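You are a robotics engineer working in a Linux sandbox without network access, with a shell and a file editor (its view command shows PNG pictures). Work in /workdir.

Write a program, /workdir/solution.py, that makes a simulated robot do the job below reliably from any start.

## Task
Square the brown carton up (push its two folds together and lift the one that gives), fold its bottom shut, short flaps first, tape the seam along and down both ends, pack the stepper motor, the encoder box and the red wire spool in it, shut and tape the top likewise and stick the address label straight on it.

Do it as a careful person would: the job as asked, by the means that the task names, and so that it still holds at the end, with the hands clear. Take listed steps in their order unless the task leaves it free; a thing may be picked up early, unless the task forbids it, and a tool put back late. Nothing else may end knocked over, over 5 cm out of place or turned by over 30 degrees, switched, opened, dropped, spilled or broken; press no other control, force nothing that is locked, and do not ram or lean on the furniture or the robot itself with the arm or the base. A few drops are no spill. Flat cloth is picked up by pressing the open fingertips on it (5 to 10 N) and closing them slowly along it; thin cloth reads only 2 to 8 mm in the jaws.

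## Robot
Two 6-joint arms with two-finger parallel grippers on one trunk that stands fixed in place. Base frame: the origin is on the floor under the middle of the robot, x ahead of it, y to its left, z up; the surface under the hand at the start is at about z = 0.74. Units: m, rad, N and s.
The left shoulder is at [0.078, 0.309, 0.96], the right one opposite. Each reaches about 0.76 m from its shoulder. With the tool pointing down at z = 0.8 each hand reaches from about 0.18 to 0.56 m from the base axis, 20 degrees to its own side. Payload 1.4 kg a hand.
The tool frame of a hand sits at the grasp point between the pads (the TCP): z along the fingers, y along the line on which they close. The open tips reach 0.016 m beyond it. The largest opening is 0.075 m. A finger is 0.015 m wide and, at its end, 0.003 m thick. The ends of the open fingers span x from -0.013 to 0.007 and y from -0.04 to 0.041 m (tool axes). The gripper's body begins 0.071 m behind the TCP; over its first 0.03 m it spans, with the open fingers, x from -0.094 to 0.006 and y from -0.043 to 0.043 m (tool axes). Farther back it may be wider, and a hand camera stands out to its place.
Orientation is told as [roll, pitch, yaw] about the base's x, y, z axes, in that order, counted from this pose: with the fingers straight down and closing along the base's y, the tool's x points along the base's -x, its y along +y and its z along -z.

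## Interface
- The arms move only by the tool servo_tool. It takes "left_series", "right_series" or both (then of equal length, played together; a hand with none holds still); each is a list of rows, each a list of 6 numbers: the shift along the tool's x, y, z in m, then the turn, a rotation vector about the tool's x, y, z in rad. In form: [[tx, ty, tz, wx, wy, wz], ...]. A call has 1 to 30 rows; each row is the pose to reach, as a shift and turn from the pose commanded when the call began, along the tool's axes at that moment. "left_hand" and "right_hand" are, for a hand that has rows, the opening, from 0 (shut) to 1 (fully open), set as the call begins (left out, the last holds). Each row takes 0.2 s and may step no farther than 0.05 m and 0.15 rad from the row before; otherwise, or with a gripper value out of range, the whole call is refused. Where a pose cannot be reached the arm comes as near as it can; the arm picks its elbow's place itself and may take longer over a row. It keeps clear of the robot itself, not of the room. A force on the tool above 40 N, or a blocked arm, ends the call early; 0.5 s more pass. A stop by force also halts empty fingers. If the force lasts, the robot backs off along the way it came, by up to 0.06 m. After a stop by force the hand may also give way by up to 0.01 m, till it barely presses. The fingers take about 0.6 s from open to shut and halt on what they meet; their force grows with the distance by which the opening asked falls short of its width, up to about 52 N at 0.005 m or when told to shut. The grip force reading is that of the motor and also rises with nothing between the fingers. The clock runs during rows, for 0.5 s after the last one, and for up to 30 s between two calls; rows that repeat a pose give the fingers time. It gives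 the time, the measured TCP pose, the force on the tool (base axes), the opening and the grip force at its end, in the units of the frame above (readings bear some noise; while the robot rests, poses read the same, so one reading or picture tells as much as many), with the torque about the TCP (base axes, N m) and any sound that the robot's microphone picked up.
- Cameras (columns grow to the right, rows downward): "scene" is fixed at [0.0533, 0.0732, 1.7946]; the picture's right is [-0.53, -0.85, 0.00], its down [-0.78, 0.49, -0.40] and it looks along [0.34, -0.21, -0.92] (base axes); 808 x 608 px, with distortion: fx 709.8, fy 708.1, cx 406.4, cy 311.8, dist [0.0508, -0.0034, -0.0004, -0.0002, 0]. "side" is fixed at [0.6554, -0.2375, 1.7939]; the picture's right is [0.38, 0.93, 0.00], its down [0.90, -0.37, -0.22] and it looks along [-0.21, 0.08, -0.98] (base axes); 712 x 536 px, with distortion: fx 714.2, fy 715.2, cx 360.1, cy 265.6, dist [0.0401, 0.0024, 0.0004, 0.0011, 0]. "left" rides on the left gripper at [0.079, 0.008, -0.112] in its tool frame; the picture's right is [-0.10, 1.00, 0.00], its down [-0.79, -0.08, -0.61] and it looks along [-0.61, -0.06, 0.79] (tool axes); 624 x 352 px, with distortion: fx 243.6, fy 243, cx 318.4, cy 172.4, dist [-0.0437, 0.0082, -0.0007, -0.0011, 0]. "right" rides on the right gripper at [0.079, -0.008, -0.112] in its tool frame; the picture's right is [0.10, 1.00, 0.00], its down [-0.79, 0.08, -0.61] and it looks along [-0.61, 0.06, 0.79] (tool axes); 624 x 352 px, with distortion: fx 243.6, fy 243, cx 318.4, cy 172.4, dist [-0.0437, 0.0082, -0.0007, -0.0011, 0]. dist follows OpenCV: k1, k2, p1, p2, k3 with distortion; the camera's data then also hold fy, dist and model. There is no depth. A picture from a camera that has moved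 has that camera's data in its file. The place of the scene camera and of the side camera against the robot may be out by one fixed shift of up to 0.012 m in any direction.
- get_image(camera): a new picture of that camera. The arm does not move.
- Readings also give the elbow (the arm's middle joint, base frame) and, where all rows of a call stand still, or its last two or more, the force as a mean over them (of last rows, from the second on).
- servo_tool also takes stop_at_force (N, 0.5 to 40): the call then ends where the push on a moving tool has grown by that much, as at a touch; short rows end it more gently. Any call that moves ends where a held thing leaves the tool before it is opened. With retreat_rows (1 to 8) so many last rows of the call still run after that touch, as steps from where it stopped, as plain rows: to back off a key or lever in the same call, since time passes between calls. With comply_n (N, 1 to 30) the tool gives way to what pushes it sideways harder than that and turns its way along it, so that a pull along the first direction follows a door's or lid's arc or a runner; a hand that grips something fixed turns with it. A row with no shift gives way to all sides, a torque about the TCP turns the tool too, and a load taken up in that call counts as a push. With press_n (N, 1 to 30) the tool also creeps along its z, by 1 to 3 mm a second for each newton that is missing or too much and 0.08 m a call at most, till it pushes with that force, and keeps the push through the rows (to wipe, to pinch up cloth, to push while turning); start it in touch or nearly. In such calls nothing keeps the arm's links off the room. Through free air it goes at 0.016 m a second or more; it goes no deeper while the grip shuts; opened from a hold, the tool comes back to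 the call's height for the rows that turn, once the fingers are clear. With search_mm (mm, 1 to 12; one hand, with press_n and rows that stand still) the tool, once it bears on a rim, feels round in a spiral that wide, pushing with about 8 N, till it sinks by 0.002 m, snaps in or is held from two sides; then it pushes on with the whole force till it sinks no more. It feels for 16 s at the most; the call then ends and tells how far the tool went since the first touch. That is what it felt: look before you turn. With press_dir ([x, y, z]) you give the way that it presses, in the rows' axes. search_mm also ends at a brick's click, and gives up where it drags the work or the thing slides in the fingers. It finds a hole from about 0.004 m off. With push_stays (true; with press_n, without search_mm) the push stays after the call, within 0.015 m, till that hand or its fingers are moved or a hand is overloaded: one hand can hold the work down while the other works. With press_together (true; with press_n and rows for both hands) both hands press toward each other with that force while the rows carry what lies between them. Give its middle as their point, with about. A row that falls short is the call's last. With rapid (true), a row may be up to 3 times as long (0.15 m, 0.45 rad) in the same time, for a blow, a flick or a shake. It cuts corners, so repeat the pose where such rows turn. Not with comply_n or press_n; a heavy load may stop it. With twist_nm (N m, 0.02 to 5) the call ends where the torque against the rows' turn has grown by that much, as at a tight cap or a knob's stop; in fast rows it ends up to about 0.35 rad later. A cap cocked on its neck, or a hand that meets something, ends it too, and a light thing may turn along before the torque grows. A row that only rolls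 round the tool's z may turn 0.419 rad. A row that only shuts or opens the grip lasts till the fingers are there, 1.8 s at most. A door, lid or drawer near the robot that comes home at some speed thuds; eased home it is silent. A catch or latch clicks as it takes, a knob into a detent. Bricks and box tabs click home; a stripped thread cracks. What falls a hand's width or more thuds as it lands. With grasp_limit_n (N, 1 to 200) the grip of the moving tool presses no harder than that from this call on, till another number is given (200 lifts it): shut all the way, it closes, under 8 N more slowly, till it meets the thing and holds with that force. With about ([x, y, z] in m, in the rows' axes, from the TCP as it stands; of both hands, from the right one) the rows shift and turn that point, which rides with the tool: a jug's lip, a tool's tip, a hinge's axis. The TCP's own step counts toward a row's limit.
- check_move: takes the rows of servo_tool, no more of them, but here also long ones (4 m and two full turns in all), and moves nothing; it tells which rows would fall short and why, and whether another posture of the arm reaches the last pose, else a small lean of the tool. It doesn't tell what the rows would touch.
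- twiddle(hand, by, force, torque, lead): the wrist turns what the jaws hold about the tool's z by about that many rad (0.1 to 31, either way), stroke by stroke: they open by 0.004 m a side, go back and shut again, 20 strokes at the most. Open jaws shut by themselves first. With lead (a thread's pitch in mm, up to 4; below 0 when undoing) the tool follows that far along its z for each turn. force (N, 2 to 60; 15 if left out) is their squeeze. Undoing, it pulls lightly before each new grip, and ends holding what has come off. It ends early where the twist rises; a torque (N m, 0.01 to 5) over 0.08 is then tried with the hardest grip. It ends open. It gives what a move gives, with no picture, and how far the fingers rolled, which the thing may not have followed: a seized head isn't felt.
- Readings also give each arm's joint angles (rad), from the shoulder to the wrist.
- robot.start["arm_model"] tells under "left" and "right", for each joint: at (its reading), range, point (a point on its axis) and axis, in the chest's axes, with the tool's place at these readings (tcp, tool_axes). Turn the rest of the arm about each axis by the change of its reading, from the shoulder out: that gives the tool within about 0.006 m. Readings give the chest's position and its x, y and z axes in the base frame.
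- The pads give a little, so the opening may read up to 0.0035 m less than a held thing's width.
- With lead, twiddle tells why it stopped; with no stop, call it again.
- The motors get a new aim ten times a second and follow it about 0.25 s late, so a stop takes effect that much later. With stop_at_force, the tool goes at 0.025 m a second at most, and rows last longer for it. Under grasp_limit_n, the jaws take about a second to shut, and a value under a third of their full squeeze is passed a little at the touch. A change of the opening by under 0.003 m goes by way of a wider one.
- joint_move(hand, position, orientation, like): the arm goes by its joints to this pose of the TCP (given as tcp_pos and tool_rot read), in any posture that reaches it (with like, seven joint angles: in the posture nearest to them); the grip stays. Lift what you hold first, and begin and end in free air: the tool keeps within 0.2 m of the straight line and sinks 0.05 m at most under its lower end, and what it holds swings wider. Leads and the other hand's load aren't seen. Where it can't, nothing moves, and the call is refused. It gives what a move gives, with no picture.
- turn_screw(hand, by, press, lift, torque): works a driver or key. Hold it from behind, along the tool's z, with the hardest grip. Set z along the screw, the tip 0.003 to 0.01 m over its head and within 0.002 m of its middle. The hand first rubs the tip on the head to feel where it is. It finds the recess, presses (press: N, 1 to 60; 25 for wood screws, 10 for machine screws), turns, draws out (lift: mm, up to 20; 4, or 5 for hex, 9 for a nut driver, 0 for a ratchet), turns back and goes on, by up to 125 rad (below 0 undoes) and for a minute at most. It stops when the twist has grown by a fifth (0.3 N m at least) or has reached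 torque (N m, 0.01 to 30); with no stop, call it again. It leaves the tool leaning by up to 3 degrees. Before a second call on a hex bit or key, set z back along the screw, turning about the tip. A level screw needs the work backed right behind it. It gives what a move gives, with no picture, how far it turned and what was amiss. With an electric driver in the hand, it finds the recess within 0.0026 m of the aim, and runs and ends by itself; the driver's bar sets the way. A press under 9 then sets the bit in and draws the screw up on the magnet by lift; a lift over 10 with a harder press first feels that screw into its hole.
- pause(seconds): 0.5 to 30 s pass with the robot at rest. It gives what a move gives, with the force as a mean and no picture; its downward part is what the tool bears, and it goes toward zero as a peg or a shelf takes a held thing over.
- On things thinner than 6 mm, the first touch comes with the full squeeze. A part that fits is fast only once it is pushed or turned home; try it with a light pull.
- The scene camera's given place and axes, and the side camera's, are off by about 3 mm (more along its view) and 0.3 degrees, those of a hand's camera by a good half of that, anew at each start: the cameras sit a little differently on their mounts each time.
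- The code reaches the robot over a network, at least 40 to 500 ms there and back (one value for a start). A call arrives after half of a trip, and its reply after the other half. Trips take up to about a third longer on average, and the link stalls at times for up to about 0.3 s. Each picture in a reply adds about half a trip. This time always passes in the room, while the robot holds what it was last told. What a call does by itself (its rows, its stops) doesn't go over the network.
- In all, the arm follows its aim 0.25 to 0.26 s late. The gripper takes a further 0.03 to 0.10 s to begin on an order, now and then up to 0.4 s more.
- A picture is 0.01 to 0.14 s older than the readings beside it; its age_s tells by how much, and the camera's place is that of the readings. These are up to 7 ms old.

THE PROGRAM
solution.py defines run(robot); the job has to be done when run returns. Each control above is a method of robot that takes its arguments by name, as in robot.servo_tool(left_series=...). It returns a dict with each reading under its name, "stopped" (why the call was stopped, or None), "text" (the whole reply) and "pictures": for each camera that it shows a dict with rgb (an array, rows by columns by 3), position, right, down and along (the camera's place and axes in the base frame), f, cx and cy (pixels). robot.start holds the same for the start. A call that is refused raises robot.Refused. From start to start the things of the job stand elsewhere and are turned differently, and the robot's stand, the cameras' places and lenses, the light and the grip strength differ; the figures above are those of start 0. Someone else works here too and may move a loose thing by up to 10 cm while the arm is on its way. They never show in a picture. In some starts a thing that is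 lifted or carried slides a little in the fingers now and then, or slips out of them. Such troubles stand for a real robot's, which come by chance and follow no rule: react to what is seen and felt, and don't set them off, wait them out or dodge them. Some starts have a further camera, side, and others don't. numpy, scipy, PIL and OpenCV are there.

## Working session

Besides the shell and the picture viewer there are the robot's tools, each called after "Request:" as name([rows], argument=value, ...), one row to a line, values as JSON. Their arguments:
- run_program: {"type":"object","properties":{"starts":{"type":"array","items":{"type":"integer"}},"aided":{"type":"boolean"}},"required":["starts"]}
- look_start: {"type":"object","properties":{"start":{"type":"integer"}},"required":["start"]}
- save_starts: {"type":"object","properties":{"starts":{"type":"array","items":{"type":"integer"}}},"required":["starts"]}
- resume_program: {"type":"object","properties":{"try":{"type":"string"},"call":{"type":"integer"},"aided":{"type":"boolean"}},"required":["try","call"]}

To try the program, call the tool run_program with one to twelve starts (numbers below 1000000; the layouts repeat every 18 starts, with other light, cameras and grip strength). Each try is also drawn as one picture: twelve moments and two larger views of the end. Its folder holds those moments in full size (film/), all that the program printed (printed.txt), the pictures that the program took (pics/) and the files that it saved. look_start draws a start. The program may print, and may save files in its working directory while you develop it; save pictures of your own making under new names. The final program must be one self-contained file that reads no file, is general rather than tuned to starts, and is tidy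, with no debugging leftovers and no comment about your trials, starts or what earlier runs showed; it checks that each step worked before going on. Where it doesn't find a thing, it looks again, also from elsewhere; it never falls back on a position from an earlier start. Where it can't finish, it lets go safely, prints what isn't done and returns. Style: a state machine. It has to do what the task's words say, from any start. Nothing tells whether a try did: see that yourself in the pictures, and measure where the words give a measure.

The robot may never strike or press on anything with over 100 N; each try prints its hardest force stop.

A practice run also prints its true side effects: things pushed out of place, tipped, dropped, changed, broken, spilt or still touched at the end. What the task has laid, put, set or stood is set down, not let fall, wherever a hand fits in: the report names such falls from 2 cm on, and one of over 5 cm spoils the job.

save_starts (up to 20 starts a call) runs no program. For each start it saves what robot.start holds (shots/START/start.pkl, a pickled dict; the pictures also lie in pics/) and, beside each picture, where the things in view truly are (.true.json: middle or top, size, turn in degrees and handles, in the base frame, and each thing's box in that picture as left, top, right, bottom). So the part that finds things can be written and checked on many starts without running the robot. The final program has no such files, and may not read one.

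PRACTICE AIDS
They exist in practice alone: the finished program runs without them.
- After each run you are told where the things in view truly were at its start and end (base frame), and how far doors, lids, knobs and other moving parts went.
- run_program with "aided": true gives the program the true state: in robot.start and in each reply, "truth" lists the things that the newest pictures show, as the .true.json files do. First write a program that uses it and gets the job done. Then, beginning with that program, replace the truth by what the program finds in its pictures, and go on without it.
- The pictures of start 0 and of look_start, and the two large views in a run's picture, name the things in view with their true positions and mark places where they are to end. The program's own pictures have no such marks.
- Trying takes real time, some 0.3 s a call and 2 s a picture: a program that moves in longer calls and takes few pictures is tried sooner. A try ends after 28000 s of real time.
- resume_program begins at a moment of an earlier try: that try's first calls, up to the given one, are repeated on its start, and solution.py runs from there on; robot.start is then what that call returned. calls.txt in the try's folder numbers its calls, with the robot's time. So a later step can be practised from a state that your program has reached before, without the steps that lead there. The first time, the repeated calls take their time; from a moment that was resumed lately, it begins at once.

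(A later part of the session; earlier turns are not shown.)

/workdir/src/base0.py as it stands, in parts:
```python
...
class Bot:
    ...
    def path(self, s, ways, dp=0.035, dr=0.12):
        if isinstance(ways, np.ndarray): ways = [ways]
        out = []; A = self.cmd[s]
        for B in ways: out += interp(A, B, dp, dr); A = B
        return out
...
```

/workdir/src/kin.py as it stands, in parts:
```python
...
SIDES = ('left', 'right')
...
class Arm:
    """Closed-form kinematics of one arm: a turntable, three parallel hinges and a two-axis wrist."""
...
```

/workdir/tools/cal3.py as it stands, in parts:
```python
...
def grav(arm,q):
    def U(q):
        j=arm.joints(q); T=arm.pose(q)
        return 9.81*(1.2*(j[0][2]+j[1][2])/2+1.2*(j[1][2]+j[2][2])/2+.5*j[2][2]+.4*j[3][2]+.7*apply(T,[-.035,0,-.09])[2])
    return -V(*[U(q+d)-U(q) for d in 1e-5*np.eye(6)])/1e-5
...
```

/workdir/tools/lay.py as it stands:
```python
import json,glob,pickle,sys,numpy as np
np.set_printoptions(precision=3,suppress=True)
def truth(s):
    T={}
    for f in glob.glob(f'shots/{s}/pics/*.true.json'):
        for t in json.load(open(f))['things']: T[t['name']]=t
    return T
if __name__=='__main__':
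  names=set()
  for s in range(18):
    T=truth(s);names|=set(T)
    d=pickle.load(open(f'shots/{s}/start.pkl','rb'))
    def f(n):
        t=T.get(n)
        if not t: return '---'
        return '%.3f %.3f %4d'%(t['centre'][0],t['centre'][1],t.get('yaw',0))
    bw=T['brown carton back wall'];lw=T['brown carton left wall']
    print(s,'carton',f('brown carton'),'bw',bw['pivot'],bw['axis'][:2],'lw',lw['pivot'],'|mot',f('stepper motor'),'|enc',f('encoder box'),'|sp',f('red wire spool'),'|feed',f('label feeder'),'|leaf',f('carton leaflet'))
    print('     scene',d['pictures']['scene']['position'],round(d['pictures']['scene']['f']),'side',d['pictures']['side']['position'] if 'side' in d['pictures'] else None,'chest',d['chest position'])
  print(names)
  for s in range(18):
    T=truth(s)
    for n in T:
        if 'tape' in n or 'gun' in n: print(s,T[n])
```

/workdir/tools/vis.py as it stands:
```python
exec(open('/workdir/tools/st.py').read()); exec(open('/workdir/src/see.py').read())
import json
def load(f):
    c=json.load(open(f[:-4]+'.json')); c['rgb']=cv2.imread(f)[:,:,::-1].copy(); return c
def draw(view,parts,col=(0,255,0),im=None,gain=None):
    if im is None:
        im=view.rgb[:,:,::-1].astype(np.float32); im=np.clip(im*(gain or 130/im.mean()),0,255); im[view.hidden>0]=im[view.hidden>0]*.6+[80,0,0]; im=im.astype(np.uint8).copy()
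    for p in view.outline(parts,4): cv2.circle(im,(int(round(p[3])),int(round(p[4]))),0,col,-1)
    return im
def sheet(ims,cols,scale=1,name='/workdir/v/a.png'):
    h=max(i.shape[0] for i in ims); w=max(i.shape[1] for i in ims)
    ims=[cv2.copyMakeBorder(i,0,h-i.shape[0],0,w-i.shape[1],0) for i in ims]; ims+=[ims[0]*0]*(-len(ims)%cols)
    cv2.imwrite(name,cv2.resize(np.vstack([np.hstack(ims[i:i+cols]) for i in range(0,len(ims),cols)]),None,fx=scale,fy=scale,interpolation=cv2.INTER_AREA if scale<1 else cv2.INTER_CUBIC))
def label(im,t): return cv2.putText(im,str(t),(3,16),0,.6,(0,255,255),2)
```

View /workdir/v/a.png

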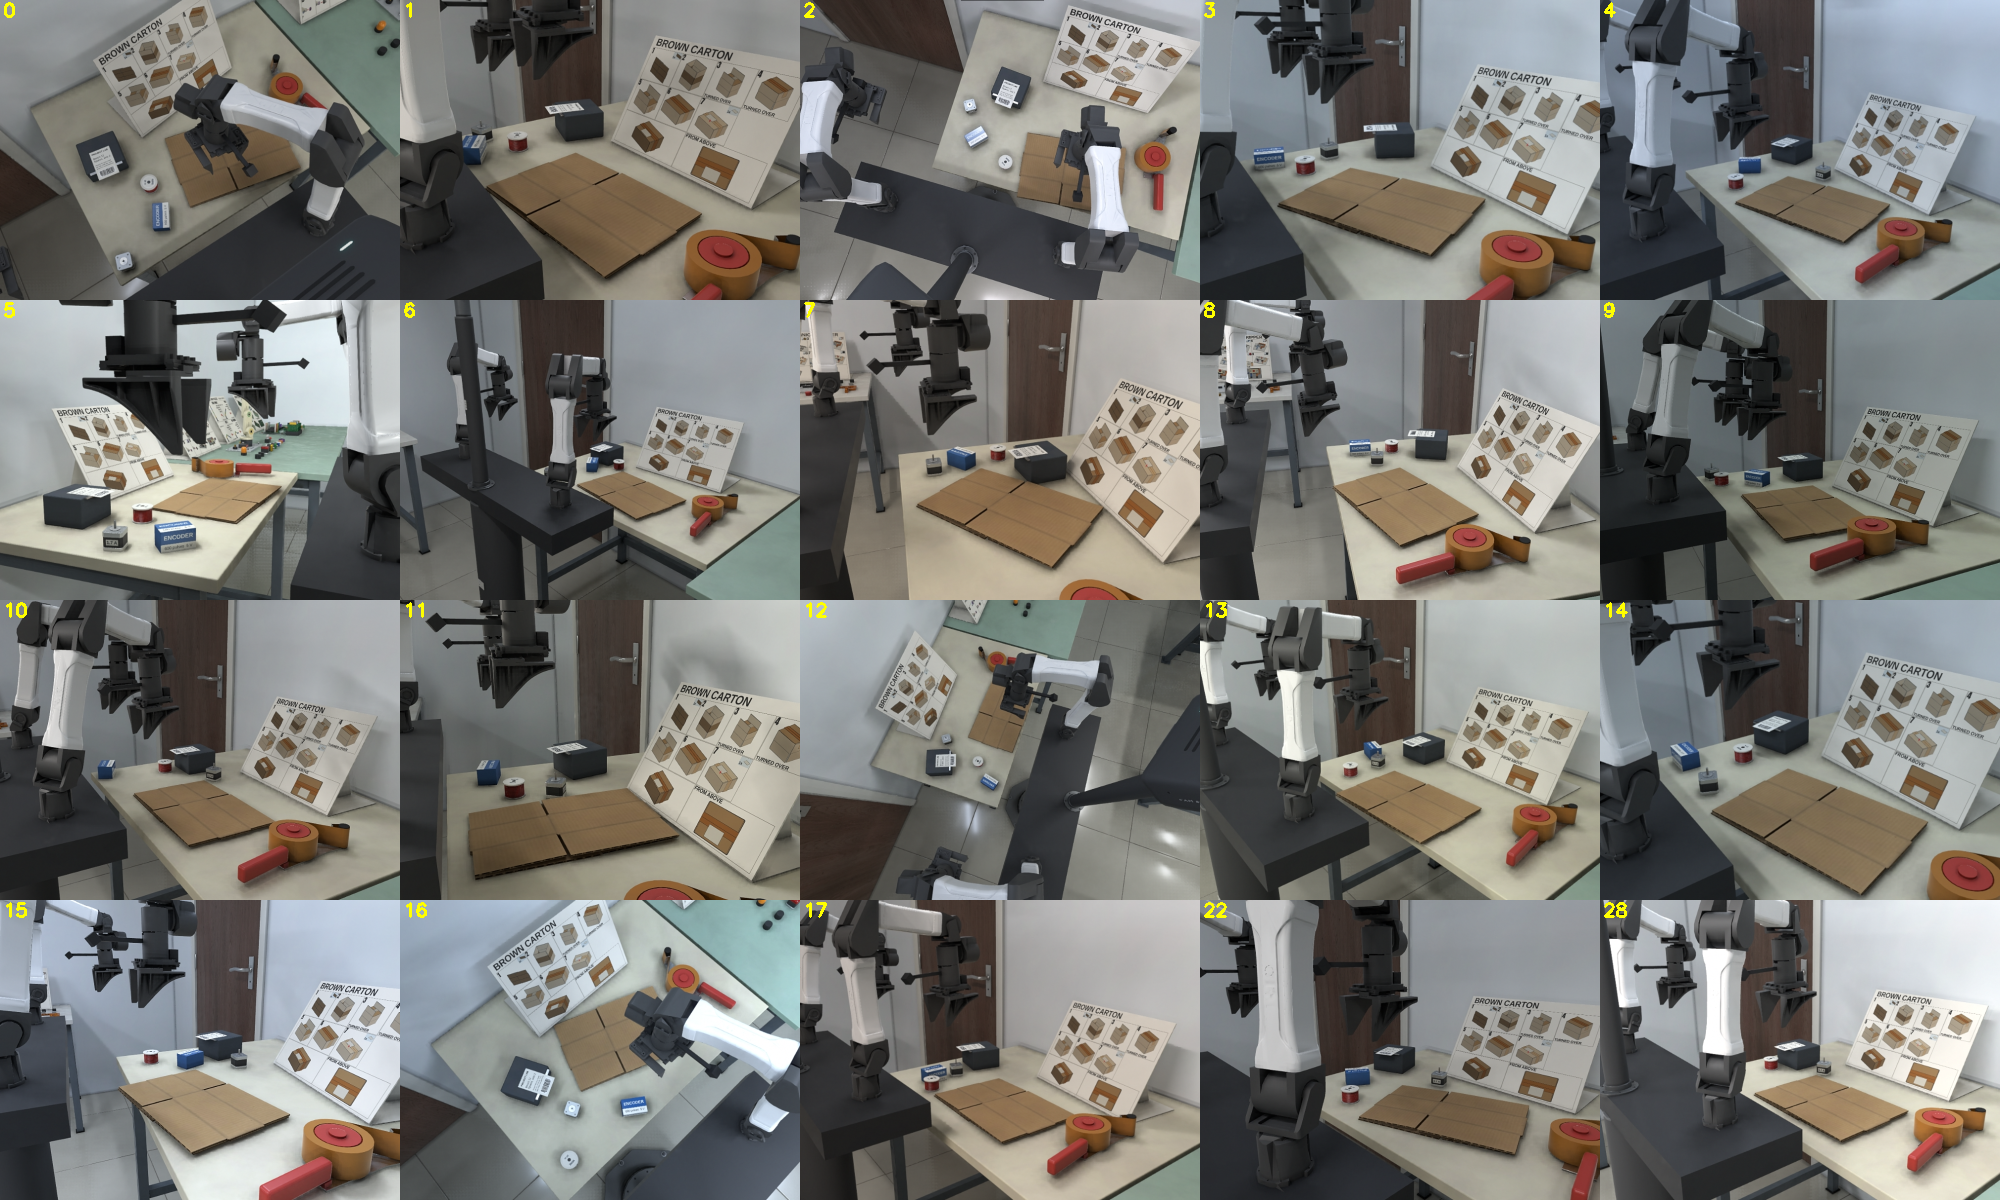

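```bash
cd /workdir
python3 - <<'E'
exec(open('/workdir/tools/cal3.py').read().split('for model in')[0])
D=pickle.load(open('v/cal.pkl','rb'))
for d in sorted(set(o['start'] for o in D)):
  for side in SIDES:
    O=[o for o in D if o['start']==d and o['side']==side]; O=[o for k,o in enumerate(O) if abs(o['q']-o['qa']).max()<.12 and abs(o['q']-o['qb']).max()>.05]; arm=Arm(O[0]['st'],side)
    L=np.degrees([o['qa']-o['q'] for o in O]); S=np.array([np.tanh((o['q']-o['qb'])/.02) for o in O]); G=np.array([grav(arm,o['q']) for o in O]); s=''
    for j in range(6):
        A=np.c_[S[:,j],G[:,j],np.ones(len(O))] if j in(1,2,3,4) else np.c_[S[:,j],np.ones(len(O))]
        p=np.linalg.lstsq(A,L[:,j],rcond=None)[0]; s+=' j%d %s r%.2f'%(j+1,p.round(2),(L[:,j]-A@p).std())
    print(d[-2:],side[0],len(O),s)
print(L.round(1)); print(np.degrees([o['q']-o['qb'] for o in O]).round())
E
```

```text
13 l 12  j1 [ 0.1  -0.02] r0.09 j2 [ 0.49 -0.03  0.26] r0.16 j3 [ 0.47  0.07 -0.42] r0.48 j4 [ 0.55  0.17 -0.09] r0.37 j5 [ 0.2  -0.06 -0.02] r0.12 j6 [0.23 0.06] r0.20
13 r 8  j1 [ 0.31 -0.19] r0.38 j2 [ 0.02  0.06 -0.04] r0.13 j3 [ 0.42  0.14 -0.88] r0.19 j4 [0.32 0.28 0.04] r0.24 j5 [ 0.3   0.01 -0.04] r0.35 j6 [ 0.35 -0.27] r0.50
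t5 l 12  j1 [0.07 0.01] r0.11 j2 [ 0.29 -0.08  0.89] r0.48 j3 [ 0.04  0.36 -1.77] r0.94 j4 [-0.   -0.48  0.11] r0.71 j5 [ 0.11 -0.71  0.05] r0.13 j6 [0.29 0.04] r0.19
t5 r 10  j1 [0.2  0.07] r0.34 j2 [ 0.36  0.01 -0.07] r0.21 j3 [ 0.16  0.09 -0.23] r0.27 j4 [ 0.29  0.08 -0.37] r0.37 j5 [ 0.29 -0.06 -0.01] r0.23 j6 [0.45 0.1 ] r0.25
t9 l 12  j1 [0.16 0.06] r0.12 j2 [ 0.42 -0.06  0.41] r0.27 j3 [-0.01  0.26 -1.22] r0.47 j4 [-0.12 -0.16  0.14] r0.53 j5 [0.39 0.74 0.04] r0.22 j6 [ 0.22 -0.07] r0.21
t9 r 12  j1 [0.32 0.01] r0.52 j2 [ 0.02  0.03 -0.05] r0.29 j3 [-0.07 -0.07  0.31] r0.24 j4 [0.25 0.54 0.09] r0.44 j5 [ 0.37  0.8  -0.06] r0.33 j6 [ 0.13 -0.21] r0.25
[[-0.1  0.2  0.2 -0.5 -0.  -0.4]
 [-1.8 -0.6  0.5  0.7 -1.2 -0.7]
 [-0.1  0.6 -0.1  0.  -0.3  0.1]
 [-0.  -0.  -0.  -0.2  0.   0.1]
 [ 0.5 -0.3 -0.1  1.3  0.4 -0.3]
 [ 0.6  0.  -0.4  0.9  0.2 -0.1]
 [-0.   0.3 -0.1  0.2  0.1  0.2]
 [ 0.3  0.2 -0.4  0.2  0.3 -0.3]
 [ 0.2  0.3  0.3 -0.3  0.1 -0.6]
 [-0.2 -0.2 -0.1  0.9 -0.3 -0.2]
 [-0.5  0.4 -0.3  0.1 -0.8 -0.4]
 [ 0.4  0.5 -0.1  0.   0.2  0.1]]
[[  35.   -3.   62.  -87.   33. -106.]
 [ -60.  -54.   -1.   66.  -58.   -9.]
 [ -11.   98.  -89.   36.  -11.    0.]
 [ -21.  -48.   65.  -22.  -34.   74.]
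 [  29.   15.   17.  -87.   23.  119.]
 [  68.  -48.    2.   63.   69.   14.]
 [ -97.   80.  -64.   42.  -73.    4.]
 [  76.    2.  -21.   -7.   65.   -8.]
 [  17.   16.   -7.    5.   40. -126.]
 [  -6.  -62.   50.    2.  -33.  -60.]
 [ -12.  -45.   45.  -42.   -3.   54.]
 [ -32.   54.  -27.  -23.  -50.  -43.]]
```

```bash
cd /workdir; cat tools/maps.py | head -40; python3 tools/maps.py; python3 - <<'E'
import sys; sys.path.insert(0,'tools')
from lay import truth
import json
T=truth(0)
for k in ('stepper motor','encoder box','red wire spool','label feeder','address label','red tape gun','carton leaflet'): print({a:c for a,c in T[k].items() if a!='box'})
print([k for k in T])
E
```

```text
import sys; sys.path.insert(0,'tools')
from lay import *
import cv2
def alltruth(s):
    T={}
    for k in glob.glob('shots/*'):
        if int(k.split('/')[1])%18==s: T.update(truth(int(k.split('/')[1])))
    return T
if __name__=='__main__':
  ims=[]
  for s in range(18):
    T=alltruth(s); im=np.full((290,400,3),255,np.uint8)
    P=lambda p:(int(130-p[1]*350),int(310-p[0]*350))
    for v in np.arange(.1,.9,.1): cv2.line(im,P((v,.4)),P((v,-.8)),(225,225,225)); cv2.putText(im,'%.1f'%v,(0,P((v,0))[1]),0,.3,(0,0,0))
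    for v in np.arange(-.7,.4,.1): cv2.line(im,P((0,v)),P((.9,v)),(225,225,225) if abs(v)>.01 else (150,150,150))
    def rect(c,sz,yaw,col):
        a=np.radians(yaw); u=np.array([np.cos(a),np.sin(a)]); v=np.array([-u[1],u[0]])
        cv2.polylines(im,[np.array([P(np.array(c[:2])+u*sz[0]/2*i+v*sz[1]/2*j) for i,j in((1,1),(1,-1),(-1,-1),(-1,1))])],True,col,2)
    for n,t in T.items():
        if 'size' in t and 'centre' in t and 'brown' not in n: rect(t['centre'],t['size'],t['yaw'],(0,0,220) if 'red' in n else (200,0,0) if 'enc' in n else (60,60,60))
    bw,lw=T['brown carton back wall'],T['brown carton left wall']; u=np.array(bw['pivot'][:2])-lw['pivot'][:2]; u/=np.linalg.norm(u); rect(np.array(bw['pivot'][:2])-.19*u,(.38,.251),np.degrees(np.arctan2(u[1],u[0])),(0,120,200))
    g=T.get('red tape gun'); cv2.putText(im,'%d gun %s'%(s,g['centre'][:2] if g else ''),(150,285),0,.45,(0,0,0))
    if g: x0=g['centre'][0]-.224; cv2.line(im,P((x0,g['centre'][1]+.79)),P((x0,g['centre'][1]-.14)),(0,160,0),2)
    ims.append(cv2.copyMakeBorder(im,1,1,1,1,0))
    print(s,[n for n in T if 'brown' not in n and n not in('stepper motor','encoder box','red wire spool','address label','label feeder','red tape gun')])
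  ims+=[ims[0]*0]*2
  cv2.imwrite('v/a.png',np.vstack([np.hstack(ims[i:i+5]) for i in range(0,20,5)]))
0 ['carton leaflet']
1 []
2 []
3 []
4 []
5 []
6 []
7 []
8 []
9 []
10 []
11 []
12 []
13 []
14 []
15 []
16 []
17 []
{'name': 'stepper motor', 'centre': [0.262, 0.188, 0.77], 'size': [0.042, 0.042, 0.06], 'yaw': -16.0, 'tilt': 0, 'foot_top_z': [0.74, 0.8]}
{'name': 'encoder box', 'centre': [0.319, 0.038, 0.762], 'size': [0.075, 0.048, 0.045], 'yaw': -28.0, 'tilt': 0, 'foot_top_z': [0.74, 0.785]}
{'name': 'red wire spool', 'centre': [0.429, 0.018, 0.759], 'size': [0.052, 0.052, 0.038], 'yaw': 152.0, 'tilt': 0, 'foot_top_z': [0.74, 0.778]}
{'name': 'label feeder', 'centre': [0.576, 0.099, 0.777], 'size': [0.12, 0.118, 0.075], 'yaw': -97.0, 'tilt': 0, 'foot_top_z': [0.74, 0.815]}
{'name': 'address label', 'centre': [0.541, 0.103, 0.815], 'size': [0.062, 0.095, 0.0], 'yaw': -97.0, 'tilt': 0, 'foot_top_z': [0.814, 0.816]}Traceback (most recent call last):
  File "<stdin>", line 5, in <module>
KeyError: 'red tape gun'
```

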